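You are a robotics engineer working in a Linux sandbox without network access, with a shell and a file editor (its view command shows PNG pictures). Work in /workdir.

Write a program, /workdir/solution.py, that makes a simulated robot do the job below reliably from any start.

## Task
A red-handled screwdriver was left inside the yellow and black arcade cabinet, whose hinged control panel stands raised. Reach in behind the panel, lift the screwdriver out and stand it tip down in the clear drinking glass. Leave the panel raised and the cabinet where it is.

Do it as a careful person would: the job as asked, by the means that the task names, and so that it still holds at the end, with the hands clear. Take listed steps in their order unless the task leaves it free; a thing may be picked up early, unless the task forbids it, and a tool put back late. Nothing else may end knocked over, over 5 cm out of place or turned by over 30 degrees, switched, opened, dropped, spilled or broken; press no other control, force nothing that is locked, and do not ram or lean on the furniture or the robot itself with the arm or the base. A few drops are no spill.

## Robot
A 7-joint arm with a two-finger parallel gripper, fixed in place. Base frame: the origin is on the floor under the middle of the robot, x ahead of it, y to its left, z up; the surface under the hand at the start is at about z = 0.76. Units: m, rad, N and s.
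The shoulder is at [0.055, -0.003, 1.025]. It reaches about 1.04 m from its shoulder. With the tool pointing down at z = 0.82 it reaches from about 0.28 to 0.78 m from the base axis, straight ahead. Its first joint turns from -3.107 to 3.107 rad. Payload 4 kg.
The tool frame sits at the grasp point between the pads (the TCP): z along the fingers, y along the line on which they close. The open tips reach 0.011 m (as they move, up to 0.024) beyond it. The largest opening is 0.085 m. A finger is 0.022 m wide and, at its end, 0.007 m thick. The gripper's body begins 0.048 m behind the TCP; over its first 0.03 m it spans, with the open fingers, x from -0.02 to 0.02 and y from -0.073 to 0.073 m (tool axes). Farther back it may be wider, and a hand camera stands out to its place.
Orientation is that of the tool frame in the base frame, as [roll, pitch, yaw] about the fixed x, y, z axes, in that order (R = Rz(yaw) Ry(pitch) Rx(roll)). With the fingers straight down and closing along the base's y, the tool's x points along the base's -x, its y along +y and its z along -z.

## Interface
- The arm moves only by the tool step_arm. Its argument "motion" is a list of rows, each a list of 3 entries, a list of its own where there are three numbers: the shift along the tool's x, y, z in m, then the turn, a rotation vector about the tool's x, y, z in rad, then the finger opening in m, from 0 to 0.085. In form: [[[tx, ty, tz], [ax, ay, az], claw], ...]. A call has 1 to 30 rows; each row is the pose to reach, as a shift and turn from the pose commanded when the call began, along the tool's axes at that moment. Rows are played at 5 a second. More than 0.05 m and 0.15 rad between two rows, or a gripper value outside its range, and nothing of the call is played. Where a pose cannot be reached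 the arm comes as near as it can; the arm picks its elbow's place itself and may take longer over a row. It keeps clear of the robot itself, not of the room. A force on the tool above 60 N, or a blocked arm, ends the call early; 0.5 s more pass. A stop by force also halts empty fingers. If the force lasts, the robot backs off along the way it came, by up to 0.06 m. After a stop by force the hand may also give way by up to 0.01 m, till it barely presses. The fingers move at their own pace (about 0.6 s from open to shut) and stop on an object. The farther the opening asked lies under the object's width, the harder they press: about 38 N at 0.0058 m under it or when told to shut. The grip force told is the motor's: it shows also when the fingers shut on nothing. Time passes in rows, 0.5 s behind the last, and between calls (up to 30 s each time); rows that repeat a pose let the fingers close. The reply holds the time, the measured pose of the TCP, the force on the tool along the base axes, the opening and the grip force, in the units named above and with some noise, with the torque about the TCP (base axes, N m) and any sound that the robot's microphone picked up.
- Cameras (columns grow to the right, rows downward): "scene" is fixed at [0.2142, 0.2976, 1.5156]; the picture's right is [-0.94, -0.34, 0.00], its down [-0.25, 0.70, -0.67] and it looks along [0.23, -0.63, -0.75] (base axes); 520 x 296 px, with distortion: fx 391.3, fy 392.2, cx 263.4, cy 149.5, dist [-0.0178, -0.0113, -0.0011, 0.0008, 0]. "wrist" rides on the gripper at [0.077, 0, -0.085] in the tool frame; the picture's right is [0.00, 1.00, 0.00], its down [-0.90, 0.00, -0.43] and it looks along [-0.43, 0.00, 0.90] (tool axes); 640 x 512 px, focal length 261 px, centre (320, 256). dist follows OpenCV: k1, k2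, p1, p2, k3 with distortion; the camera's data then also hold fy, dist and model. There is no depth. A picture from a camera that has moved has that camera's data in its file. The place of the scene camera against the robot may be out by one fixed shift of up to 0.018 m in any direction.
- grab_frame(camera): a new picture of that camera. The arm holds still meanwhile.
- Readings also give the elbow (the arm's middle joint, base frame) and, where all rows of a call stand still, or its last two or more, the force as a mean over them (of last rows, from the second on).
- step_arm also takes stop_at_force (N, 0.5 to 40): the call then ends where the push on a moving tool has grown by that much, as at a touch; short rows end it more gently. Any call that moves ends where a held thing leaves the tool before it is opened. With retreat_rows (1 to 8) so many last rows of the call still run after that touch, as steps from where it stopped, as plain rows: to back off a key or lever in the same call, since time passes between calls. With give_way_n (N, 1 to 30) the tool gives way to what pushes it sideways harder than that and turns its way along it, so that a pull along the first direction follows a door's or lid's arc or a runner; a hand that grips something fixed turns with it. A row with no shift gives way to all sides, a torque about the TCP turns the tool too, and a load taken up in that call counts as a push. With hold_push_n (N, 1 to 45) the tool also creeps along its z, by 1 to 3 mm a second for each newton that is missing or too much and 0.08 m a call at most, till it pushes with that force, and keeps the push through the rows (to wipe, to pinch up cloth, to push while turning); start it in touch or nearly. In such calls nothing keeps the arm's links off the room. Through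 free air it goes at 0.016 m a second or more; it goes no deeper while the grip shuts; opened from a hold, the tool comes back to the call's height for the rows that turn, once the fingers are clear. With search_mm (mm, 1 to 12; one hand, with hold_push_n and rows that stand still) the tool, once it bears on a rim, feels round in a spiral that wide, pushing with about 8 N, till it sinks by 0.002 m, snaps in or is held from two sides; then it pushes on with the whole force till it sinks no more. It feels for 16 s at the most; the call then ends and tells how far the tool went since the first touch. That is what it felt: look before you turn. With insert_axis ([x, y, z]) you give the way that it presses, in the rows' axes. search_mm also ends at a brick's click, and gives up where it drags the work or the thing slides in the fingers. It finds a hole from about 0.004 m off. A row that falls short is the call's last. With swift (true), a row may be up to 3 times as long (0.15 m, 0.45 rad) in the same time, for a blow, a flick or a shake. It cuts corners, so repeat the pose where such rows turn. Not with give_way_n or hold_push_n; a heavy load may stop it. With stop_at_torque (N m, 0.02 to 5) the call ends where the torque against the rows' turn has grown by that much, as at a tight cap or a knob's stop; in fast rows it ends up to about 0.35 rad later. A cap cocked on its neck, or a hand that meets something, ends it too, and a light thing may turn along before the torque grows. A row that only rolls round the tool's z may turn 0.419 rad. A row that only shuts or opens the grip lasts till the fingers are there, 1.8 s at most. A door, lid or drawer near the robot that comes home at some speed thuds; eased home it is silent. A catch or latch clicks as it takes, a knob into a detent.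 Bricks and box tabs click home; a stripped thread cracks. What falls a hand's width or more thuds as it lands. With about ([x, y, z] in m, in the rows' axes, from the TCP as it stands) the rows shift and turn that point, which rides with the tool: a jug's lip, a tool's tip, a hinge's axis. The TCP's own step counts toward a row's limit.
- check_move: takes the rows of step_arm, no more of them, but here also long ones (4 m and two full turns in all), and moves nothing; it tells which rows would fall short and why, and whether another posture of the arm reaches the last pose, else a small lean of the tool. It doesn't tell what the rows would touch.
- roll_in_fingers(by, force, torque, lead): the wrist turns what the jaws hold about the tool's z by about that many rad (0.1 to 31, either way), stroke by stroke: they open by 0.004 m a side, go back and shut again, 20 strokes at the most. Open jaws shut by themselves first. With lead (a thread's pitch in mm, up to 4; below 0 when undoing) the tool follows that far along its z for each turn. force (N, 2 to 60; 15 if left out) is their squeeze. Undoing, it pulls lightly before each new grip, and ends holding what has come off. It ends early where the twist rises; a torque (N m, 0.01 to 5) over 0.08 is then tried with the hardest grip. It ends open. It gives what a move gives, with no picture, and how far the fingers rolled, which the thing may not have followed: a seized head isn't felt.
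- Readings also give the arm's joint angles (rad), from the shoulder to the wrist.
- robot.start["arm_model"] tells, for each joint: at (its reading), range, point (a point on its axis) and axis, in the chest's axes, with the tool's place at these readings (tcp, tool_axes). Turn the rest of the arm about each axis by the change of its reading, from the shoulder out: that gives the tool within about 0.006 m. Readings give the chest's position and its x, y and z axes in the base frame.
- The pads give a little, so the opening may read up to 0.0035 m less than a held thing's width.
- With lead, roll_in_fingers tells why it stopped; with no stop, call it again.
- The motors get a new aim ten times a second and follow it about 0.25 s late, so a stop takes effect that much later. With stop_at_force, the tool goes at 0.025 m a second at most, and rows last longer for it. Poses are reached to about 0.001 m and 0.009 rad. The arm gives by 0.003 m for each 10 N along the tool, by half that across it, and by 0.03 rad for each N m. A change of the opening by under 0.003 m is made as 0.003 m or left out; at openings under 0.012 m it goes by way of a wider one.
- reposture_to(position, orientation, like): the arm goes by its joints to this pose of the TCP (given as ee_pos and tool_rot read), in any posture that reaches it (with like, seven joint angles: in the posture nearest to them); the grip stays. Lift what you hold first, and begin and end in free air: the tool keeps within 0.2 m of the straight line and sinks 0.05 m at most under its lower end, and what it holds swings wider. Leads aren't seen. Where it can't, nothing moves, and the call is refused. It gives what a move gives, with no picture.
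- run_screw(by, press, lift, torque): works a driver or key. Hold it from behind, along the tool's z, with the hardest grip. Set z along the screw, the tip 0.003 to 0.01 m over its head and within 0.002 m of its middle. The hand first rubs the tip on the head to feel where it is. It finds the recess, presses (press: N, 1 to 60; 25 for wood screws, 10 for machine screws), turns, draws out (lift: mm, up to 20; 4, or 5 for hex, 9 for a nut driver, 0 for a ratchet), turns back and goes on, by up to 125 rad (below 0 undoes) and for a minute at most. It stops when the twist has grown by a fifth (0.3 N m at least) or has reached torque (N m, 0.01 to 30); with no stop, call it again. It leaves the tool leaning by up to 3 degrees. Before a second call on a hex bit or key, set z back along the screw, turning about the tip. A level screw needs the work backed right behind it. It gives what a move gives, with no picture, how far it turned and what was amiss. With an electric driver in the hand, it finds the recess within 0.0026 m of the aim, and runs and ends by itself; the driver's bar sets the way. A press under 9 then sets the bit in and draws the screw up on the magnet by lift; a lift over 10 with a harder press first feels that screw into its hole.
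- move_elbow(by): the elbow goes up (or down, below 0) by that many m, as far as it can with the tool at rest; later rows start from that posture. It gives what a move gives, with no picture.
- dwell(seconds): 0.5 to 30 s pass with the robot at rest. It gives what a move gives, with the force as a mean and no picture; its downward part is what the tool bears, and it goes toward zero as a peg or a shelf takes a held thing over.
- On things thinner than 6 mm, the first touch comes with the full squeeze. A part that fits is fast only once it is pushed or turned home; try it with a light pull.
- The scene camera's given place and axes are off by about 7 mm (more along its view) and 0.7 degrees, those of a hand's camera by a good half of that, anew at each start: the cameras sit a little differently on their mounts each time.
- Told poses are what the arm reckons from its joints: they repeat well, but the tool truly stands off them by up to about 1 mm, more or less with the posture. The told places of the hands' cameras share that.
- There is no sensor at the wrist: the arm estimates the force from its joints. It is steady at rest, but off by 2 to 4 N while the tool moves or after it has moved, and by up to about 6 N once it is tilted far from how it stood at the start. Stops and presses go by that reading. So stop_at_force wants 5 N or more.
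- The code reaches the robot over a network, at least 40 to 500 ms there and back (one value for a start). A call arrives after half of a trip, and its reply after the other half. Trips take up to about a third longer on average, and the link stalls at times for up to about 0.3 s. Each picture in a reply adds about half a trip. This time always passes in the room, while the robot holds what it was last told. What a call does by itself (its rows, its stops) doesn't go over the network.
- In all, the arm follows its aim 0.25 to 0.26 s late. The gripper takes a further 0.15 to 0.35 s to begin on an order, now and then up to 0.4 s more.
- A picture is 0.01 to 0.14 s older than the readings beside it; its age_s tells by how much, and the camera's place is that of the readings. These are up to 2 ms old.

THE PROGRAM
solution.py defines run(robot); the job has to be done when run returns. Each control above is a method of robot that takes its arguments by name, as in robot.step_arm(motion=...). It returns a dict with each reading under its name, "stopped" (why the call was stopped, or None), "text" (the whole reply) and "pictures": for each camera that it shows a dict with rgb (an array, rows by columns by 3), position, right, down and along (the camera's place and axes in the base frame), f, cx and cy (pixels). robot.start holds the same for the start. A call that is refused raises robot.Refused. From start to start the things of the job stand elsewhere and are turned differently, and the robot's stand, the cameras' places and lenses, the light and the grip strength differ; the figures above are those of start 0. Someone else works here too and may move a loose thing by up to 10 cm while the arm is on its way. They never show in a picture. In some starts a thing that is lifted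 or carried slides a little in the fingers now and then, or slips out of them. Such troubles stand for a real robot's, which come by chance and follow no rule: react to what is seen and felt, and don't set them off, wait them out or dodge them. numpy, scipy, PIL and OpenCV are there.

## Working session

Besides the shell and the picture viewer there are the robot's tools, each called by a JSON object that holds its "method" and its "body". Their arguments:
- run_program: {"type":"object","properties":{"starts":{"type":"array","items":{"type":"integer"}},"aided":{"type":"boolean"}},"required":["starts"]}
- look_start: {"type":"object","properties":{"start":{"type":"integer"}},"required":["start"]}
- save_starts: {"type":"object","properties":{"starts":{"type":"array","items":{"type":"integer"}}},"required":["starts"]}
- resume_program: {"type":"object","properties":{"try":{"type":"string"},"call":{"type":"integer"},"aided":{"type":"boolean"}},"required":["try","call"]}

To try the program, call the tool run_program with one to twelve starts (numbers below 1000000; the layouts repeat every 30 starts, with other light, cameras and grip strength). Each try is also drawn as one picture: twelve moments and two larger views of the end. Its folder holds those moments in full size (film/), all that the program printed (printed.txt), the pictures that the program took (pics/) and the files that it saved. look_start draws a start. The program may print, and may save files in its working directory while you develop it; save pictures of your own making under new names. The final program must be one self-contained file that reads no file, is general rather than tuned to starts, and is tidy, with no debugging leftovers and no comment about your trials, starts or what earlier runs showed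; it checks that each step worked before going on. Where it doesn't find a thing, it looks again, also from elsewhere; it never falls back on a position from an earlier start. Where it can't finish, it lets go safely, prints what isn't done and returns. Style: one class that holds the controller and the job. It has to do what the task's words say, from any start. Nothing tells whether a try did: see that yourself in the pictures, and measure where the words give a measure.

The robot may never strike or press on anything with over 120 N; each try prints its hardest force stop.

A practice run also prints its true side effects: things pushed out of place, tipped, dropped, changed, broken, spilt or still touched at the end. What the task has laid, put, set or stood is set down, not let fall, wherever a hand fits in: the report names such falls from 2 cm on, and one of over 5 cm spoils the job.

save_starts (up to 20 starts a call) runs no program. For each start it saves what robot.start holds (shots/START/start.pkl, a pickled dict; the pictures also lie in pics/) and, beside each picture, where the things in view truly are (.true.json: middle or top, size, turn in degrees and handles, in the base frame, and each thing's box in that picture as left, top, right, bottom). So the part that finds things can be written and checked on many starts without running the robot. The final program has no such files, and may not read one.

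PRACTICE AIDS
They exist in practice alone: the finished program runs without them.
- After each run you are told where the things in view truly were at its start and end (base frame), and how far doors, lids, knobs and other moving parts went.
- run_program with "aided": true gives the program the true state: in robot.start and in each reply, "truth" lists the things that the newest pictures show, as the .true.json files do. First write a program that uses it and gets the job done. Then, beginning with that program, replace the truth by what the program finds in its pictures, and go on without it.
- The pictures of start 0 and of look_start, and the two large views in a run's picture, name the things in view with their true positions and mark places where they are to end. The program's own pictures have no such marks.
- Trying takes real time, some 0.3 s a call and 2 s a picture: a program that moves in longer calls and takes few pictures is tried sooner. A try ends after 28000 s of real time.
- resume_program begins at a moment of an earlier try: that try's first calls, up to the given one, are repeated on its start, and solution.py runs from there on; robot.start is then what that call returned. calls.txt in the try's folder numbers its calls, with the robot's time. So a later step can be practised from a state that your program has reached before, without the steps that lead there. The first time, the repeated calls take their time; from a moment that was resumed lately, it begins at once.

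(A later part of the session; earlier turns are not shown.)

```bash
cd /workdir && sed -n 1,420p dev/job.py
```

```text
"""Lift the screwdriver out of the arcade cabinet and stand it tip down in the glass.

Behind the raised panel the hand can only pinch the screwdriver by its neck, and from that
hold the tip cannot reach the bottom of the glass. So the screwdriver is laid on the table
and taken again by the end of its handle.

Units are m and rad. A pose is (position, rotation matrix); a screwdriver is (rear end, unit
vector to the tip). Cabinet coordinates are u (inward from the panel's hinge), v (to the left
along the hinge) and the height z.
"""
from contextlib import suppress
from functools import lru_cache

import cv2
import numpy as np
from numpy.linalg import norm
from scipy import ndimage, optimize
from scipy.spatial.transform import Rotation

UP = np.array([0.0, 0.0, 1.0])
TABLE = 0.76
FAR = 0.06  # clearances beyond this are all alike

# The robot.
SHOULDER = np.array([0.06, 0.0, 1.025])
UPPER_ARM, FOREARM, WRIST, REACH = 0.4208, 0.3143, 0.3095, 0.729
MAST = np.array([-0.06, 0.17])
PAD = 0.011  # half the width of a finger
EMPTY, WIDEST = 0.0012, 0.085  # openings
LENS = np.array([0.077, 0.0, -0.0855])
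LENS_AXES = np.array([[0, -0.9026, -0.4305], [1, 0, 0], [0, -0.4305, 0.9026]])
MOUNT_SPREAD = np.repeat([0.0025, 0.004], 3)  # how far the camera may sit off that: shift and turn
POSE_SPREAD = np.repeat([0.0004, 0.001], 3)  # how far the tool may stand off its told pose
FINGER_ROW = 278  # the fingers hide the wrist picture below this row

# The screwdriver: radius along its length, from the rear end.
LENGTH, RED_FROM, BELLY, NECK, RED_TO, SLOPE = 0.134, 0.003, 0.024, 0.062, 0.074, 0.05
PROFILE = np.array([(0, 0.009), (0.003, 0.0108), (0.012, 0.012), (0.022, 0.0126), (0.032, 0.0123),
                    (0.04, 0.0118), (0.045, 0.0103), (0.05, 0.0077), (0.055, 0.0073), (0.065, 0.0079),
                    (0.074, 0.008), (0.0741, 0.0015), (0.134, 0.0022)]).T
SHRINK = 0.35  # pixels by which its red outline lies inside the true one
HANDLE_HOLD, HANDLE_PITCH = 0.02, 0.55
HOLDS = {HANDLE_HOLD: 0.0, NECK: 0.001, 0.069: 0.001, 0.09: 0.002, 0.108: 0.003}  # place: clearance it costs

# The glass.
RIM_HEIGHT, RIM_RADIUS, GLASS_BOTTOM = TABLE + 0.092, 0.0378, TABLE + 0.012

# The cabinet's solids: an outline in (u, z) and its extent in v.
CABINET_FLOOR = 0.783
WALL = [(-0.008, 0.76), (-0.008, 0.836), (0.002, 0.843), (0.057, 0.866), (0.11, 0.888),
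        (0.128, 0.903), (0.14, 0.988), (0.155, 1.078), (0.128, 1.1), (0.122, 1.157),
        (0.223, 1.157), (0.223, 0.76)]
LATCH = [(0.112, 0.874), (0.13, 0.882), (0.13, 0.86), (0.112, 0.86)]
SPEAKER = [(0.068, 0.79), (0.068, 0.83), (0.108, 0.83), (0.108, 0.79)]
SOLIDS = [
    ([(-0.003, 0.822), (-0.0257, 0.9645), (-0.0306, 0.9636), (-0.008, 0.821)], -0.163, 0.163),  # panel
    ([(0.0042, 0.9246), (0.0121, 0.8769), (-0.011, 0.873), (-0.019, 0.921)], 0.054, 0.1142),  # its switch box
    ([(-0.025, 0.91), (-0.082, 0.903), (-0.078, 0.873), (-0.015, 0.88)], 0.068, 0.1),  # joystick
    ([(-0.002, 0.934), (0.01, 0.862), (-0.026, 0.856), (-0.038, 0.928)], -0.128, -0.022),  # buttons
    ([(0.008, 0.76), (0.008, 0.822), (-0.012, 0.822), (-0.012, 0.76)], -0.165, 0.165),  # front board
    ([(0.1287, 0.8827), (0.1335, 0.9133), (0.159, 1.075), (0.131, 1.103), (0.13, 1.155),
      (0.3, 1.155), (0.3, 0.8827)], -0.165, 0.165),  # screen, marquee and all behind them
    (WALL, 0.1635, 0.1775), (WALL, -0.1775, -0.1635),
    (LATCH, 0.142, 0.165), (LATCH, -0.165, -0.142),
    (SPEAKER, 0.146, 0.165), (SPEAKER, -0.165, -0.146)]
FIELD_LOW, FIELD_HIGH, FIELD_STEP = np.array([-0.15, -0.24, 0.74]), np.array([0.29, 0.24, 1.22]), 0.002

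# Its paint. Faces across it: (u, z) to (u, z), extent in v, yellow or black.
PAINTED_FACES = [
    ((-0.01, 0.83), (-0.029, 0.955), 0.008, 0.042, True), ((-0.027, 0.942), (-0.029, 0.957), 0.05, 0.155, True),
    ((-0.014, 0.86), (-0.023, 0.915), 0.07, 0.13, False), ((-0.01, 0.83), (-0.029, 0.955), -0.155, -0.01, False),
    ((-0.024, 0.955), (-0.006, 0.84), 0.008, 0.045, True), ((-0.024, 0.955), (-0.006, 0.84), 0.125, 0.155, True),
    ((-0.024, 0.955), (-0.006, 0.84), -0.155, -0.01, False), ((0.138, 0.925), (0.157, 1.05), -0.135, 0.135, False),
    ((0.131, 0.893), (0.133, 0.903), 0.008, 0.155, True), ((0.131, 0.893), (0.133, 0.903), -0.155, -0.008, False),
    ((0.137, 0.92), (0.157, 1.05), 0.155, 0.155, True), ((0.06, 0.783), (0.115, 0.783), 0.06, 0.14, False),
    ((0.145, 1.155), (0.185, 1.155), 0.008, 0.155, True), ((0.145, 1.155), (0.185, 1.155), -0.155, -0.008, False),
    ((0.01, 0.845), (0.052, 0.863), 0.171, 0.171, True), ((0.068, 0.87), (0.11, 0.888), 0.171, 0.171, False)]
# Patches on both side walls: extent in u, extent in z, yellow or black.
PAINTED_SIDES = [
    (0.11, 0.21, 0.78, 0.803, True), (0.015, 0.05, 0.812, 0.838, True), (0.19, 0.215, 0.81, 0.84, True),
    (0.16, 0.21, 1.013, 1.027, True), (0.15, 0.19, 0.905, 0.95, True), (0.15, 0.215, 0.862, 0.875, False),
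    (0.175, 0.215, 0.978, 0.99, False), (0.16, 0.215, 1.052, 1.062, False), (0.065, 0.095, 0.855, 0.868, False)]
# Straight edges of the yellow paint: from, to, and the direction in which the yellow lies.
PANEL_EDGES = [
    ((-0.0306, 0.008, 0.9636), (-0.0306, 0.155, 0.9636), (1, 0, 0)),
    ((-0.0257, 0.008, 0.9645), (-0.0257, 0.155, 0.9645), (-1, 0, 0)),
    ((-0.0058, -0.0005, 0.8405), (-0.0246, -0.0005, 0.9578), (0, 1, 0)),
    ((-0.0107, 0.1625, 0.871), (-0.0246, 0.1625, 0.9578), (0, -1, 0))]
BODY_EDGES = [
    ((0.1287, 0.01, 0.8827), (0.1287, 0.135, 0.8827), (0, 0, 1)),
    ((0.1355, 0.008, 0.9133), (0.1355, 0.135, 0.9133), (-1, 0, -1)),
    ((0.1294, -0.0005, 0.8864), (0.1341, -0.0005, 0.9096), (0, 1, 0)),
    ((0.1373, 0.1459, 0.925), (0.158, 0.1459, 1.057), (0, 1, 0)),
    ((0.0081, 0.008, 0.8216), (0.0081, 0.045, 0.8216), (-1, 0, 0)),
    ((0.0119, 0.1775, 0.8435), (0.0512, 0.1775, 0.8621), (0, -1, 0)),
    ((0.0119, -0.1775, 0.8435), (0.0512, -0.1775, 0.8621), (0, 1, 0)),
    ((0.0574, 0.167, 0.8651), (0.0574, 0.174, 0.8651), (-1, 0, 0)),
    ((0.0574, -0.167, 0.8651), (0.0574, -0.174, 0.8651), (-1, 0, 0))]

MAP_STEP = 0.005
MAP = np.stack(np.mgrid[-1:1:MAP_STEP, -1:1:MAP_STEP], axis=-1)  # cells of the table's plane


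# ---------------------------------------------------------------------------------- geometry

def unit(v):
    return v / norm(v, axis=-1, keepdims=True)


def turn(rotvec):
    return Rotation.from_rotvec(rotvec).as_matrix()


def rotvec(matrix):
    return Rotation.from_matrix(matrix).as_rotvec()


def azimuth(v):
    return np.arctan2(v[1], v[0])


def level(angle):
    """The horizontal unit vector of that azimuth."""
    return np.array([np.cos(angle), np.sin(angle), 0.0])


def leaning(lean, bearing):
    """The downward axis of a thing whose top leans so far toward that azimuth."""
    return -np.cos(lean) * UP - np.sin(lean) * level(bearing)


def attitude(angles):
    """Tool axes for (heading of its x, roll about that, pitch); straight down for no roll and pitch."""
    return Rotation.from_euler("ZXY", np.multiply(angles, [1, 1, -1])).as_matrix() * [1, -1, -1]


def triad(first, second):
    """Right-handed axes that start with one vector and have another in their first two's plane."""
    third = unit(np.cross(first, second))
    return np.column_stack([first, np.cross(third, first), third])


def span(a, b, step):
    """Evenly spaced points from a to b."""
    return np.linspace(a, b, int(np.ceil(norm(np.subtract(b, a)) / step)) + 1)


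def on_plane(xy, height):
    return np.concatenate([xy, np.full_like(xy[..., :1], height)], axis=-1)


def both(a, b):
    """Signed distance to where two shapes at right angles overlap, from the distances to each."""
    return np.hypot(np.maximum(a, 0), np.maximum(b, 0)) + np.minimum(np.maximum(a, b), 0)


def cabinet_field():
    """Signed distance to the cabinet on a grid in its own coordinates."""
    u, v, z = (np.arange(a, b, FIELD_STEP, dtype=np.float32) for a, b in zip(FIELD_LOW, FIELD_HIGH))
    field = np.full((len(u), len(v), len(z)), FAR, np.float32)
    for outline, v0, v1 in SOLIDS:
        outline = np.float32(outline) * 1000
        flat = np.float32([[-cv2.pointPolygonTest(outline, (a, b), True) for b in (1000 * z).tolist()]
                           for a in (1000 * u).tolist()]) / 1000
        np.minimum(field, both(flat[:, None], np.maximum(v0 - v, v - v1)[:, None]), out=field)
    return field


def cabinet_paint():
    """Points on the cabinet, their outward normals and whether they are yellow."""
    rows = [(u, v, z, a[1] - b[1], 0, b[0] - a[0], yellow) for a, b, v0, v1, yellow in PAINTED_FACES
            for u, z in span(a, b, 0.025) for v in span(v0, v1, 0.025)]
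    rows += [(u, side * 0.1775, z, 0, side, 0, yellow) for u0, u1, z0, z1, yellow in PAINTED_SIDES
             for u in span(u0, u1, 0.025) for z in span(z0, z1, 0.025) for side in (1, -1)]
    rows = np.array(rows)
    return rows[:, :3], unit(rows[:, 3:6]), rows[:, 6] > 0


def radius(s):
    return np.interp(s, *PROFILE)


def driver_distance(points, driver, first=0.0, last=LENGTH):
    """Signed distance to the screwdriver, or to a stretch of it."""
    rear, axis = driver
    s = (points - rear) @ axis
    across = norm(points - rear - s[..., None] * axis, axis=-1)
    return both(across - radius(np.clip(s, first, last)), np.maximum(first - s, s - last))


def driver_points(driver):
    """Points on the surface of the screwdriver."""
    rear, axis = driver
    s = span(0, LENGTH, 0.005)[:, None, None]
    angles = np.arange(12) * np.pi / 6
    ring = np.column_stack([np.cos(angles), np.sin(angles)]) @ triad(axis, np.roll(axis, 1) - 0.1)[:, 1:].T
    return (rear + s * axis + radius(s) * ring).reshape(-1, 3)


def finger_tip(claw):
    """How far the fingers reach beyond the TCP."""
    return np.interp(claw, [0.024, 0.045, 0.065, WIDEST], [0.024, 0.022, 0.0175, 0.011])


@lru_cache(maxsize=None)
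def hand_points(opening):
    """Points on the hand and wrist in tool coordinates. The opening and the outlines are in mm."""
    def slab(outline, half, across):
        ring = np.vstack([span(a, b, 4)[:-1] for a, b in zip(outline, outline[1:] + outline[:1])])
        return np.vstack([np.insert(ring, across, t, axis=1) for t in span(-half, half, 8)])

    y, z = opening / 2, 1000 * finger_tip(opening / 1000)
    knuckle = [np.interp(opening, [0, 24, 45, 85], k) for k in ([63, 66, 68, 69.5], [-62, -68, -75, -87])]
    finger = np.vstack([
        slab([(y, z), (y + 7, z), (y + 13.5, z - 6), (y + 13.5, z - 38), (y, z - 38)], 11, 0),
        slab([(y + 13.5, z - 38), (y + 30, z - 44), (y + 32.5, z - 49), knuckle,
              np.subtract(knuckle, 6), (40, -88)], 14, 0),
        slab([(y + 3, z - 45), (y + 14, z - 50), (24, -76), (8, -76)], 19.5, 0)])
    wrist = [(r * np.cos(a), r * np.sin(a), -depth) for a in np.arange(36) * np.pi / 18
             for r, depths in ((37.5, range(101, 245, 8)), (48, range(250, 360, 15))) for depth in depths]
    return np.vstack([
        finger, finger * [1, -1, 1], wrist,
        slab([(-20, -48), (20, -48), (42.5, -83), (37, -101), (-37, -101), (-42.5, -83)], 15, 0),
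        slab([(-57, -82), (-33, -82), (-33, -118), (-57, -118)], 17, 1),
        slab([(99, -104), (89, -83), (66, -93), (76, -114)], 13, 1),
        slab([(37, -117), (70, -102), (74, -111), (37, -127)], 5, 1),
        slab([(37, -141), (80, -141), (80, -166), (37, -166)], 45, 1)]) / 1000


def posture(pose):
    """With the elbow up: shoulder-to-wrist vector, bend of the wrist and angle of the last joint."""
    position, axes = pose
    arm = position - WRIST * axes[:, 2] - SHOULDER
    cosine = (arm @ arm + FOREARM ** 2 - UPPER_ARM ** 2) / (2 * norm(arm) * FOREARM)
    rise = np.arcsin(arm[2] / norm(arm)) - np.arccos(np.clip(cosine, -1, 1))
    forearm = (np.cos(rise) * level(azimuth(arm)) + np.sin(rise) * UP) @ axes
    return arm, np.arccos(np.clip(forearm[2], -1, 1)), azimuth(forearm)


def strain(pose):
    """Roughly by how much a pose lies outside those that the arm takes with ease."""
    arm, bend, roll = posture(pose)
    mast = norm(np.linspace(SHOULDER, SHOULDER + arm, 8)[:, :2] - MAST, axis=1).min()
    return np.maximum(0, [norm(arm) - REACH, 0.29 - norm(arm), 0.22 - norm(arm[:2]), 0.1 * (0.11 - mast),
                          0.05 * (0.35 - bend), 0.05 * (bend - 1.9), 0.05 * (abs(roll) - 2.65)]).sum()


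def to_polar(pose, last_joint):
    """A pose as (azimuth, radius, height, roll, tilt vector) about the arm's first axis."""
    position, axes = pose[0] - SHOULDER, pose[1]
    axes = turn(-azimuth(position) * UP) @ axes
    normal = np.cross(axes[:, 2], UP)
    tilt = normal / (norm(normal) + 1e-12) * np.arctan2(norm(normal), -axes[2, 2])
    roll = azimuth(turn(-tilt) @ axes[:, 0])
    roll += 2 * np.pi * round((last_joint - roll) / (2 * np.pi))
    return np.r_[azimuth(position), norm(position[:2]), pose[0][2], roll, tilt]


def from_polar(polar):
    """The pose back from to_polar, drawn in where the arm would not reach it."""
    outward = level(polar[0])
    axes = turn(polar[0] * UP) @ turn(polar[4:]) @ attitude([polar[3], 0, 0])
    position = on_plane(SHOULDER[:2], polar[2]) + polar[1] * outward
    arm = position - WRIST * axes[:, 2] - SHOULDER
    excess = max(0.0, norm(arm) - REACH - 0.002)
    return position - outward * excess * norm(arm) / max(arm @ outward, 0.1), axes


def cheapest(options):
    """Of (cost, choice) pairs, the choice with the least cost; None if there are none."""
    return min(options, key=lambda option: option[0], default=(0, None))[1]


def raised(pose, by):
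    return pose[0] + by * UP, pose[1]


def sample(image, pixels):
    """The image's values at (column, row) places; 0 outside it."""
    return ndimage.map_coordinates(image, [pixels[..., 1], pixels[..., 0]], order=1)


def yellowness(rgb):
    r, g, b = np.moveaxis(rgb.astype(np.float32), 2, 0)
    return (r + g) / 2 - b - 0.7 * abs(r - g)


def softened(errors, size):
    """Errors bounded to about that size, so that outliers don't pull a fit."""
    return size * np.arctan(errors / size)


class ScrewdriverJob:
    """The controller and the job. A step that cannot be done raises RuntimeError."""

    def __init__(self, robot):
        self.robot = robot
        self.state = robot.start
        self.pose = self.measured_pose()
        self.claw = min(self.state["opening"], WIDEST)
        self.field = cabinet_field()
        self.mount = np.zeros(6)  # how the wrist camera truly sits: shift and turn
        self.cabinet = None  # x and y of its origin, and its heading
        self.glass = None  # x and y of its middle
        self.driver = None  # the screwdriver where it was last seen lying
        self.held = None  # the screwdriver in tool coordinates, while it is held
        self.bare = np.zeros(MAP.shape[:2], bool)  # where the table was seen to be bare

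    # ------------------------------------------------------------------------------ moving

    def measured_pose(self):
        return np.array(self.state["ee_pos"]), Rotation.from_euler("xyz", self.state["tool_rot"]).as_matrix()

    def follow(self, poses, guard=None):
        """Move through the poses, with guard stopping at that force. Tell whether the last was reached."""
        steps = []
        for (p0, r0), (p1, r1) in zip([self.pose] + poses, poses):
            spin = rotvec(r0.T @ r1)
            count = int(max(norm(p1 - p0) / 0.04, norm(spin) / 0.12)) + 1
            steps += [(p0 + t * (p1 - p0), r0 @ turn(t * spin)) for t in np.arange(1, count + 1) / count]
        for first in range(0, len(steps), 24):
            part, (p0, r0) = steps[first:first + 24], self.pose
            rows = [[((p - p0) @ r0).tolist(), rotvec(r0.T @ r).tolist(), self.claw] for p, r in part]
            self.state = self.robot.step_arm(motion=rows + rows[-1:], **({"stop_at_force": guard} if guard else {}))
            (p0, r0), (p1, r1) = part[-1], self.measured_pose()
            if self.state["opening"] < EMPTY:
                self.held = None
            spin = rotvec(r0.T @ r1)
            if self.state["stopped"] or norm(p1 - p0) > 0.006 or norm(spin) > 0.04:
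                self.pose = p1, r1
                return False
            self.pose = (p0 + p1) / 2, r0 @ turn(spin / 2)
        return True

    def set_claw(self, opening):
        self.claw = float(min(opening, WIDEST))
        for _ in range(2):
            self.state = self.robot.step_arm(motion=[[[0, 0, 0], [0, 0, 0], self.claw]])

    def body(self, claw=None):
        """Points on the hand and what it holds, in tool coordinates."""
        hand = hand_points(round(1000 * min(self.state["opening"] if claw is None else claw, WIDEST)))
        return hand if self.held is None else np.vstack([hand, driver_points(self.held)])

    def in_cabinet(self, points):
        return (points - on_plane(self.cabinet[:2], 0)) @ turn(self.cabinet[2] * UP)

    def from_cabinet(self, points, cabinet=None):
        cabinet = self.cabinet if cabinet is None else cabinet
        return np.asarray(points) @ turn(-cabinet[2] * UP) + on_plane(cabinet[:2], 0)

    def cabinet_distance(self, points):
        if self.cabinet is None:
            return np.full(points.shape[:-1], FAR)
        cells = np.moveaxis((self.in_cabinet(points) - FIELD_LOW) / FIELD_STEP, -1, 0)
        return ndimage.map_coordinates(self.field, cells, float, order=1, cval=FAR)

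    def distance(self, points):
        """Distance of points from the cabinet and the glass."""
        result = self.cabinet_distance(points)
        if self.glass is not None:
            side = norm(points[..., :2] - self.glass, axis=-1) - RIM_RADIUS - 0.001
            result = np.minimum(result, both(side, points[..., 2] - RIM_HEIGHT))
        return result

    def clearance(self, pose, body):
        return self.distance(body @ pose[1].T + pose[0]).min()

    def plan_route(self, goal):
        """Poses along the clearest of several swings about the arm's first axis; None if all are blocked."""
        start = to_polar(self.pose, self.state["joint angles"][6])
        end = to_polar(goal, posture(goal)[2])
        routes = [[start, end]]
        for height in (max(start[2], end[2]), 1.0, 1.06, 1.12):
            for reach in (1.0, 0.5, 0.38):
                up = [np.r_[c[:2], max(c[2], height), c[3:]] for c in (start, end)]
                inward = [np.r_[c[0], min(c[1], reach), c[2:]] for c in up]
                routes.append([start, up[0], *inward, up[1], end])
        body, scale, options = self.body(), np.array([0.6, 1, 1, 0.3, 0.3, 0.3, 0.3]), []
        least = min(0.008, self.clearance(self.pose, body) - 0.001)
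        for route in routes:
            poses = [from_polar(c / scale) for a, b in zip(route, route[1:])
                     for c in span(a * scale, b * scale, 0.02)[1:]] + [goal]
            gaps = np.array([self.clearance(pose, body) for pose in poses])
            if gaps.min() > least:
                effort = sum(1e-5 + 0.003 * strain(pose) for pose in poses)
                options.append((np.sum(np.maximum(0, 0.04 - gaps) ** 2) + effort, poses))
        return cheapest(options)

    def square_up(self):
        """Draw the hand in and up, and there bring the arm to its plain posture with the elbow on top."""
        bearing, reach, height, roll = to_polar(self.pose, self.state["joint angles"][6])[:4].tolist()
        roll = min(max(roll, -2.6), 2.6)
        poses = self.plan_route(from_polar(np.array([bearing, min(reach, 0.4), max(height, 1.1), roll, 0, 0, 0])))
        if poses and self.follow(poses):
            with suppress(self.robot.Refused):
                self.state = self.robot.reposture_to(
                    position=self.state["ee_pos"], orientation=self.state["tool_rot"],
                    like=[bearing, 0.2, 0.0, 1.6, 0.0, 1.3, roll])
                self.pose = self.measured_pose()

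    def travel(self, goal):
        """Go to a pose through free air. Tell whether it was reached."""
        for attempt in range(2):
            if attempt and abs(self.state["joint angles"][2]) > 0.8:
                self.square_up()
            poses = self.plan_route(goal)
            if poses and self.follow(poses):
                return True
            if self.state["stopped"]:
                break
        return False

    # ----------------------------------------------------------------------------- looking

    def look(self, camera="wrist"):
        """A new picture, with the pose of the tool if the camera rides on it."""
        view = dict(self.robot.grab_frame(camera=camera)["pictures"][camera])
        view["axes"] = np.column_stack([view["right"], view["down"], view["along"]])
        if camera == "wrist":
```

```bash
cd /workdir && sed -n 420,790p dev/job.py
```

```text
        if camera == "wrist":
            view["tool"] = np.array(self.state["ee_pos"]), view["axes"] @ LENS_AXES.T
        return view

    def camera(self, view, mount=None):
        """Place and axes of the camera that took a picture."""
        if "tool" not in view:
            return view["position"], view["axes"]
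        mount = self.mount if mount is None else mount
        position, axes = view["tool"]
        return position + axes @ (LENS + mount[:3]), view["axes"] @ turn(mount[3:])

    def project(self, view, points, mount=None):
        place, axes = self.camera(view, mount)
        local = (points - place) @ axes
        return local[..., :2] / np.maximum(local[..., 2:], 1e-4) * view["f"] + [view["cx"] - 0.5, view["cy"] - 0.5]

    def rays(self, view, pixels):
        local = on_plane((pixels - [view["cx"] - 0.5, view["cy"] - 0.5]) / view["f"], 1.0)
        return unit(local @ self.camera(view)[1].T)

    @staticmethod
    def shown(view, pixels, margin=6):
        """Which pixels lie in the part of a wrist picture that the fingers leave open."""
        return ((pixels > margin) & (pixels < [view["rgb"].shape[1] - margin, FINGER_ROW])).all(axis=-1)

    def look_at(self, target, eye, heading):
        """A picture of the target from near eye, its top toward heading; None if there is no safe place."""
        body = self.body()

        def pose(x):
            axes = attitude(x[3:] + [heading, 0, 0])
            return eye + x[:3] - axes @ LENS, axes

        def misfit(x):
            position, axes = pose(x)
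            seen = unit((target - eye - x[:3]) @ axes @ LENS_AXES)
            crowding = max(0, 0.04 - self.clearance((position, axes), body))
            return np.r_[x / [0.04, 0.04, 0.03, 0.2, 0.6, 0.6], (seen[:2] - [0, -0.3]) / [0.3, 0.12],
                         strain((position, axes)) / 0.001, crowding / 0.003]

        goal = pose(optimize.least_squares(misfit, np.zeros(6), x_scale=0.05, max_nfev=40).x)
        return self.look() if self.clearance(goal, body) > 0.025 and self.travel(goal) else None

    # ------------------------------------------------------------------------- the cabinet

    def match_paint(self, views):
        """The cabinet pose whose yellow and black paint best matches the pictures."""
        points, normals, yellow = cabinet_paint()
        evidence = []
        for view in views:
            r, g, b = np.moveaxis(view["rgb"].astype(np.float32), 2, 0)
            gold = np.clip((g - b) / (r + 25) / 0.2 - 1, 0, 1) * (g < 1.05 * r) * (g > 0.55 * r)
            black = np.clip((0.5 - view["rgb"].max(axis=2) / np.percentile(view["rgb"], 92)) / 0.15, 0, 1)
            maps = [cv2.GaussianBlur(np.float32(m), (0, 0), 2.5)
                    for m in (gold - 0.25, 0.6 * black * (1 - gold) - gold - 0.2)]
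            evidence.append([m[:FINGER_ROW] if "tool" in view else m for m in maps])

        def score(places, heading, every=1):
            total, axes = 0, turn(heading * UP)
            spots = on_plane(places, 0.0)[:, None] + points[::every] @ axes.T
            for view, maps in zip(views, evidence):
                facing = (unit(self.camera(view)[0] - spots) * (normals[::every] @ axes.T)).sum(axis=2)
                weight, pixels = np.clip(2 * facing, 0, 1), np.float32(self.project(view, spots))
                parts = [(cv2.remap(m, pixels[:, c].copy(), None, cv2.INTER_NEAREST) * weight[:, c]).sum(axis=1)
                         / weight[:, c].sum(axis=1).clip(15 / every)
                         for m, c in zip(maps, (yellow[::every], ~yellow[::every]))]
                total = total + parts[0] + parts[1] + np.minimum(*parts)
            return total

        def best(places, headings, every):
            options = []
            for heading in headings:
                facing = places[places @ level(heading)[:2] > 0]
                if len(facing):
                    scores = score(facing, heading, every)
                    options.append((scores.max(), facing[scores.argmax()], heading))
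            return sorted(options, key=lambda option: -option[0])

        grid = MAP[::4, ::4].reshape(-1, 2)
        options = best(grid[abs(norm(grid, axis=1) - 0.72) < 0.28], np.radians(np.arange(-180, 180, 10)), 3)[:8]
        near = np.mgrid[-4:5, -4:5].reshape(2, -1).T
        for step in (0.007, 0.002):
            options = [best(place + step * near, heading + 7 * step * np.arange(-2, 3), 1)[0]
                       for _, place, heading in options]
        _, place, heading = max(options, key=lambda option: option[0])
        return np.r_[place, heading]

    def in_sight(self, view, points):
        """Which points no part of the cabinet hides from the camera."""
        toward = unit(self.camera(view)[0] - points)
        lines = points[..., None, :] + toward[..., None, :] * np.arange(0.012, 0.3, 0.003)[:, None]
        return self.cabinet_distance(lines).min(axis=-1) > 0.0003

    def expected_edges(self, view, edges):
        """Points on the edges that a picture should show, their pixels, and normals toward the yellow."""
        model, along, side = np.array([(p, unit(np.subtract(b, a)), toward) for a, b, toward in edges
                                       for p in span(a, b, 0.006)]).transpose(1, 0, 2)
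        pixels = self.project(view, self.from_cabinet(model))
        along, side = (self.project(view, self.from_cabinet(model + 1e-3 * d)) - pixels for d in (along, side))
        normal = unit(along[:, ::-1] * [1, -1] + 1e-9)
        normal *= np.sign((normal * side).sum(axis=1, keepdims=True))
        visible = self.shown(view, pixels) & self.in_sight(view, self.from_cabinet(model))
        return model[visible], pixels[visible], normal[visible]

    def match_edges(self, view):
        """The pose, within some 5 cm of the present one, at which the cabinet's edges best match a picture."""
        model, _, normal = self.expected_edges(view, PANEL_EDGES + BODY_EDGES)
        down, right = np.gradient(cv2.GaussianBlur(yellowness(view["rgb"]), (0, 0), 2)[:FINGER_ROW])
        places = self.cabinet[:2] + 0.003 * np.mgrid[-18:19, -18:19].reshape(2, -1).T
        options = []
        for heading in self.cabinet[2] + 0.015 * np.arange(-7, 8):
            pixels = self.project(view, on_plane(places, 0)[:, None] + model @ turn(-heading * UP))
            rise = sample(right, pixels) * normal[:, 0] + sample(down, pixels) * normal[:, 1]
            scores = np.tanh(rise / 8).sum(axis=1)
            options.append((scores.max(), *places[scores.argmax()], heading))
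        return np.array(max(options)[1:])

    def find_edges(self, view, edges, reach):
        """Search that many pixels across the edges: model points, found pixels, normals, share found."""
        model, pixels, normal = self.expected_edges(view, edges)
        offsets = np.arange(-reach - 1, reach + 1.01, 0.25)
        strips = pixels[:, None] + offsets[:, None] * normal[:, None]
        gold, along = yellowness(view["rgb"]), normal[:, None, ::-1] * [1, -1]
        profile = sum(sample(gold, strips + k * along) for k in (-1, 0, 1)) / 3
        rise = profile[:, 8:] - profile[:, :-8]
        peak, top = rise.argmax(axis=1), rise.max(axis=1)
        weight = np.maximum(rise - 0.6 * top[:, None], 1e-9) * (abs(np.arange(rise.shape[1]) - peak[:, None]) < 8)
        found = (top > 25) & (peak > 0) & (peak < rise.shape[1] - 1)
        pixels += (weight @ offsets[4:-4] / weight.sum(axis=1))[:, None] * normal
        return model[found], pixels[found], normal[found], found.sum() / max(len(model), 4 * len(edges))

    def fit_cabinet(self, views):
        """Fit the cabinet's pose and the wrist camera's mount to the edges. Tell whether they match."""
        spread = np.r_[MOUNT_SPREAD, np.tile(POSE_SPREAD, len(views))]
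        x = np.r_[self.cabinet, self.mount, np.zeros(6 * len(views))]
        for reach in (10, 5, 3):
            edges = [self.find_edges(view, PANEL_EDGES + BODY_EDGES, reach) for view in views]

            def errors(y):
                return np.concatenate([
                    ((self.project(view, self.from_cabinet(model, y[:3]), mount) - pixels) * normal).sum(axis=1)
                    for view, mount, (model, pixels, normal, _) in zip(views, y[3:9] + y[9:].reshape(-1, 6), edges)])

            x = optimize.least_squares(lambda y: np.r_[softened(errors(y), reach / 3), y[3:] / spread], x,
                                       x_scale=0.001, max_nfev=20).x
            self.cabinet, self.mount = x[:3], x[3:9]
        return all(self.edges_match(view, PANEL_EDGES + BODY_EDGES) for view in views)

    def edges_match(self, view, edges):
        return self.find_edges(view, edges, 3)[3] > 0.55

    def go_to_lookout(self, bearing):
        """Draw the hand in and up, with its camera looking outward."""
        axes = attitude([bearing, 0, 0.7])
        return self.travel((SHOULDER + 0.4 * level(bearing) + 0.21 * UP - axes @ LENS, axes))

    def find_cabinet(self):
        """Find the cabinet from afar, then measure it from above."""
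        self.square_up()
        bearing = azimuth(self.match_paint([self.look("scene")])[:2] - SHOULDER[:2])
        lookouts = []
        for aside in (0, 0.4, -0.4, 1.0, -1.0, 1.7, -1.7):
            self.cabinet, self.mount = None, np.zeros(6)
            if self.go_to_lookout(np.clip(bearing + aside, -1.8, 1.6)):
                lookouts.append(self.look())
                self.cabinet = self.match_paint(lookouts[-3:] + [self.look("scene")])
                self.cabinet = self.match_edges(lookouts[-1])
                if self.fit_cabinet(lookouts[-1:]) and self.survey_cabinet(lookouts[-1:]):
                    return
        raise RuntimeError("the cabinet was not found")

    def look_at_cabinet(self, eye, aside=0.0):
        target = self.from_cabinet([0.06, 0.04, 0.85])
        return self.look_at(target, self.from_cabinet(eye), azimuth(target - SHOULDER) + aside)

    def survey_cabinet(self, views):
        """Add pictures with the camera turned several ways, which tells its errors from the cabinet's pose."""
        for eye, aside in (((0, 0.06, 1.15), 0), ((0.03, 0.02, 1.12), 1.3),
                           ((0.05, 0.03, 1.1), 0), ((0.04, 0.08, 1.09), -1.3)):
            view = self.look_at_cabinet(eye, aside)
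            if view:
                views = views + [view]
                if not self.fit_cabinet(views):
                    return False
        return len(views) > 3

    def check_cabinet(self):
        """Confirm that the cabinet stands where it did, with its panel raised."""
        for eye in ((-0.06, 0.06, 1.17), (0, 0.06, 1.15), (0.03, 0.0, 1.12)):
            view = self.look_at_cabinet(eye)
            if view and self.edges_match(view, BODY_EDGES) and self.edges_match(view, PANEL_EDGES):
                return
        raise RuntimeError("the cabinet was not seen in its place with the panel raised")

    # --------------------------------------------------------------- the glass and the table

    def see_glass(self, view):
        """The middle of the glass's rim, a thin dark ring at a known height; None if it doesn't show."""
        grey = cv2.GaussianBlur(view["rgb"].astype(np.float32).mean(axis=2), (0, 0), 0.6) + 10
        lines = np.clip(1 - grey / cv2.morphologyEx(grey, cv2.MORPH_CLOSE, np.ones((7, 7))), 0, 0.15)
        lines[FINGER_ROW:] = 0
        step = 0.002
        plane = np.stack(np.mgrid[-0.45:0.45:step, -0.45:0.45:step], axis=-1) + self.camera(view)[0][:2]
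        off = abs(norm(np.mgrid[-25:26, -25:26], axis=0) * step - RIM_RADIUS)
        ring, beside = off < 0.0015, (off > 0.004) & (off < 0.009)
        from_above = sample(lines, self.project(view, on_plane(plane, RIM_HEIGHT)))
        votes = cv2.filter2D(from_above, -1, ring / ring.sum() - beside / beside.sum())
        peaks = np.flatnonzero(votes == ndimage.maximum_filter(votes, 9))
        spokes = np.array([level(a)[:2] for a in np.arange(72) * np.pi / 36])
        radii = RIM_RADIUS + np.arange(-24, 25) * 0.00025
        options = []
        for middle in plane.reshape(-1, 2)[peaks[np.argsort(-votes.flat[peaks])[:6]]]:
            circle = np.r_[middle, RIM_RADIUS]
            for _ in range(2):
                pixels = self.project(view, on_plane(circle[:2] + spokes[:, None] * radii[:, None], RIM_HEIGHT))
                profile, shown = sample(grey, pixels) + 1, self.shown(view, pixels).all(axis=1)
                dip = 1 - profile[:, 12:-12] / np.minimum(profile[:, :-24], profile[:, 24:])
                darkest = np.maximum(dip - 0.6 * dip.max(axis=1, keepdims=True), 1e-9)
                reach = darkest @ radii[12:-12] / darkest.sum(axis=1)
                rim = (circle[:2] + spokes * reach[:, None])[shown & (dip.max(axis=1) > 0.15)]

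                def errors(c):
                    return (norm(rim - c[:2], axis=1) - c[2]) / 0.001

                circle = optimize.least_squares(lambda c: np.r_[softened(errors(c), 1), (c[2] - RIM_RADIUS) / 0.0004],
                                                circle, x_scale=0.001).x
            matched = np.sum(abs(errors(circle)) < 1)
            if matched > max(26, 0.55 * shown.sum()) and abs(circle[2] - RIM_RADIUS) < 0.002:
                options.append((-matched, circle[:2]))
        return cheapest(options)

    def note_table(self, view):
        """Mark where a picture shows the bare white table."""
        pixels = self.project(view, on_plane(MAP, TABLE))
        shown = self.shown(view, pixels)
        rgb = np.stack([sample(cv2.blur(view["rgb"][..., k], (3, 3)), pixels[shown]) for k in range(3)], axis=1) + 1.0
        bright = rgb.mean(axis=1)
        self.bare[shown] |= (bright > 0.7 * np.percentile(bright, 85)) & (np.ptp(rgb, axis=1) < 0.22 * bright)

    def look_down(self, place, height):
        eye = on_plane(place, height)
        return self.look_at(on_plane(place, TABLE + 0.05), eye, azimuth(eye - SHOULDER))

    def search_places(self):
        """Places on the table between the robot and the cabinet, then beside those."""
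        front = self.cabinet[:2] - SHOULDER[:2]
        for aside in (0.1, 0.7, -0.5):
            for reach in (max(0.28, norm(front) - 0.34), max(0.44, norm(front) - 0.2), 0.2):
                yield (SHOULDER + reach * level(min(azimuth(front) + aside, 1.75)))[:2]

    def find_glass(self):
        """Find the glass, and confirm it in a closer picture. Gives that picture."""
        for place in ([] if self.glass is None else [self.glass]) + list(self.search_places()):
            for height in (1.17, 1.11, 1.11):
                view = self.look_down(place, height)
                found = self.see_glass(view) if view else None
                if view:
                    self.note_table(view)
                if found is None:
                    break
                if norm(found - place) < 0.008:
                    self.glass = found
                    return view
                place = found
        raise RuntimeError("the glass was not found")

    # --------------------------------------------------------------- seeing the screwdriver

    def red_outlines(self, view):
        """The outlines of the red patches in a picture, as rays from the camera."""
        rgb = cv2.resize(cv2.GaussianBlur(view["rgb"].astype(np.float32), (0, 0), 0.6), None, fx=2, fy=2)
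        r, g, b = np.moveaxis(rgb, 2, 0)
        red = np.maximum(r - np.maximum(g, b) - np.maximum(g - b, 0), 0)
        disc = [cv2.getStructuringElement(cv2.MORPH_ELLIPSE, (size, size)) for size in (5, 7, 9)]
        core = np.uint8((red > 0.33 * r) & (red > 28))
        red = cv2.morphologyEx(red, cv2.MORPH_CLOSE, disc[1])
        mask = cv2.dilate(core, disc[1]) * (red > 0.5 * cv2.dilate(red, disc[2]))
        mask = cv2.morphologyEx(cv2.morphologyEx(mask, cv2.MORPH_CLOSE, disc[2]), cv2.MORPH_OPEN, disc[2])
        contours = cv2.findContours(mask, cv2.RETR_EXTERNAL, cv2.CHAIN_APPROX_NONE)[0]
        return [self.rays(view, (c[::len(c) // 80, 0] - 0.5) / 2) for c in contours if len(c) > 100]

    def fit_driver(self, view, rays, guess, prior):
        """Fit the handle to an outline, prior(driver) giving further misfits: the share unexplained, and the driver."""
        place, middle = self.camera(view)[0], guess[0] + 0.04 * guess[1]
        across = triad(guess[1], middle - place)[:, 1:]
        depths = (rays @ (middle - place))[:, None] + np.arange(-0.05, 0.05, 0.0008)
        points = place + depths[..., None] * rays[:, None]
        pixel = norm(middle - place) / view["f"]

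        def driver(x):
            axis = unit(guess[1] + across @ x[3:5] / 0.04)
            return middle + x[:3] - 0.04 * axis, axis

        def errors(x):
            gaps = driver_distance(points, driver(x), RED_FROM, RED_TO).min(axis=1)
            return (gaps + SHRINK * pixel + x[5]) / max(pixel, 0.0008)

        def misfit(x, soft):
            return np.r_[softened(errors(x), soft), prior(driver(x)), x[5] / (0.3 * pixel)]

        x = np.zeros(6)  # shift, swing of the axis and shrinking of the outline
        for soft in (4.0, 0.8):
            x = optimize.least_squares(misfit, x, args=(soft,), x_scale=0.001, max_nfev=20, xtol=1e-3).x
        return np.mean(abs(errors(x)) > 1), driver(x)

    def see_driver(self, view):
        """The screwdriver in the cabinet or on the table, lying or standing on end; None if it doesn't show."""
        place, options = self.camera(view)[0], []
        for rays in self.red_outlines(view):
            if rays[:, 2].max() > -0.3:
                continue
            for floor in (CABINET_FLOOR, TABLE):
                height = floor + radius(BELLY)
                outline = place + rays * ((height - place[2]) / rays[:, 2:])
                u, v, _ = self.in_cabinet(outline.mean(axis=0))
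                if 0 < u < 0.22 and abs(v) < 0.17:
                    break
            middle = outline.mean(axis=0)
            axes = np.linalg.svd(outline - middle, full_matrices=False)[2]
            length, width, _ = np.ptp(outline @ axes.T, axis=0)
            if not (0.02 < length < 0.12 and 0.014 < width < 0.045 and self.in_sight(view, middle)):
                continue

            def lying(driver):
                return [(driver[0][2] + BELLY * driver[1][2] - height) / 0.001, (driver[1][2] + SLOPE) / 0.02]

            def standing(driver):
                return np.r_[(driver[0][2] - floor) / 0.001, driver[1][:2] / 0.005]

            if length > 0.04:
                for axis in unit(np.array([axes[0], -axes[0]]) - SLOPE * UP):
                    options.append(self.fit_driver(view, rays, (middle - 0.037 * axis, axis), lying))
            foot = on_plane(middle[:2] + (place - middle)[:2] * 0.024 / (place[2] - height), floor)
            if self.cabinet_distance(foot + np.outer([NECK, LENGTH], UP)).min() > 0.02:
                unexplained, (foot, _) = self.fit_driver(view, rays, (foot, UP), standing)
                options.append((unexplained + 0.15, (foot, UP)))
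        return cheapest([option for option in options if option[0] < 0.4])

    def see_near(self, view, guesses, slack):
        """The screwdriver, clear of the fingers, about where one of the guesses has it; None if it doesn't show.

        slack is how far it may be off: along its axis, across it at the handle and across it at the tip.
        """
        options = []
        for outline in self.red_outlines(view):
            rays = outline[self.shown(view, self.project(view, self.camera(view)[0] + outline))]
            for rear, axis in guesses:
                def prior(driver):
                    shifts = driver[0] - rear + np.outer([HANDLE_HOLD, LENGTH], driver[1] - axis)
                    handle, tip = shifts @ triad(axis, UP)
                    return np.r_[handle[0] / slack[0], handle[1:] / slack[1], tip[1:] / slack[2]]

                if len(rays) > 25 and unit(rays.mean(axis=0)) @ unit(rear + 0.05 * axis - self.camera(view)[0]) > 0.98:
                    options.append(self.fit_driver(view, rays, (rear, axis), prior))
        return cheapest([option for option in options if option[0] < 0.45])

    def stands_in_glass(self, view):
        """Whether a picture shows the screwdriver tip down in the glass, leaning on its rim."""
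        bottom, guesses = on_plane(self.glass, GLASS_BOTTOM), []
        for bearing in np.arange(8) * np.pi / 4:
            axis = leaning(0.55, bearing)
            guesses.append((bottom - 0.028 * level(bearing) - LENGTH * axis, axis))
        seen = self.see_near(view, guesses, (0.005, 0.01, 0.01))
        if seen is None:
            return False
        tip = seen[0] + LENGTH * seen[1] - bottom
        return seen[1][2] < -0.7 and norm(tip[:2]) < RIM_RADIUS + 0.008 and -0.02 < tip[2] < 0.05

    def find_driver(self, likely):
        """Look for the screwdriver where it is likely to be, then in the cabinet, then over the table."""
```

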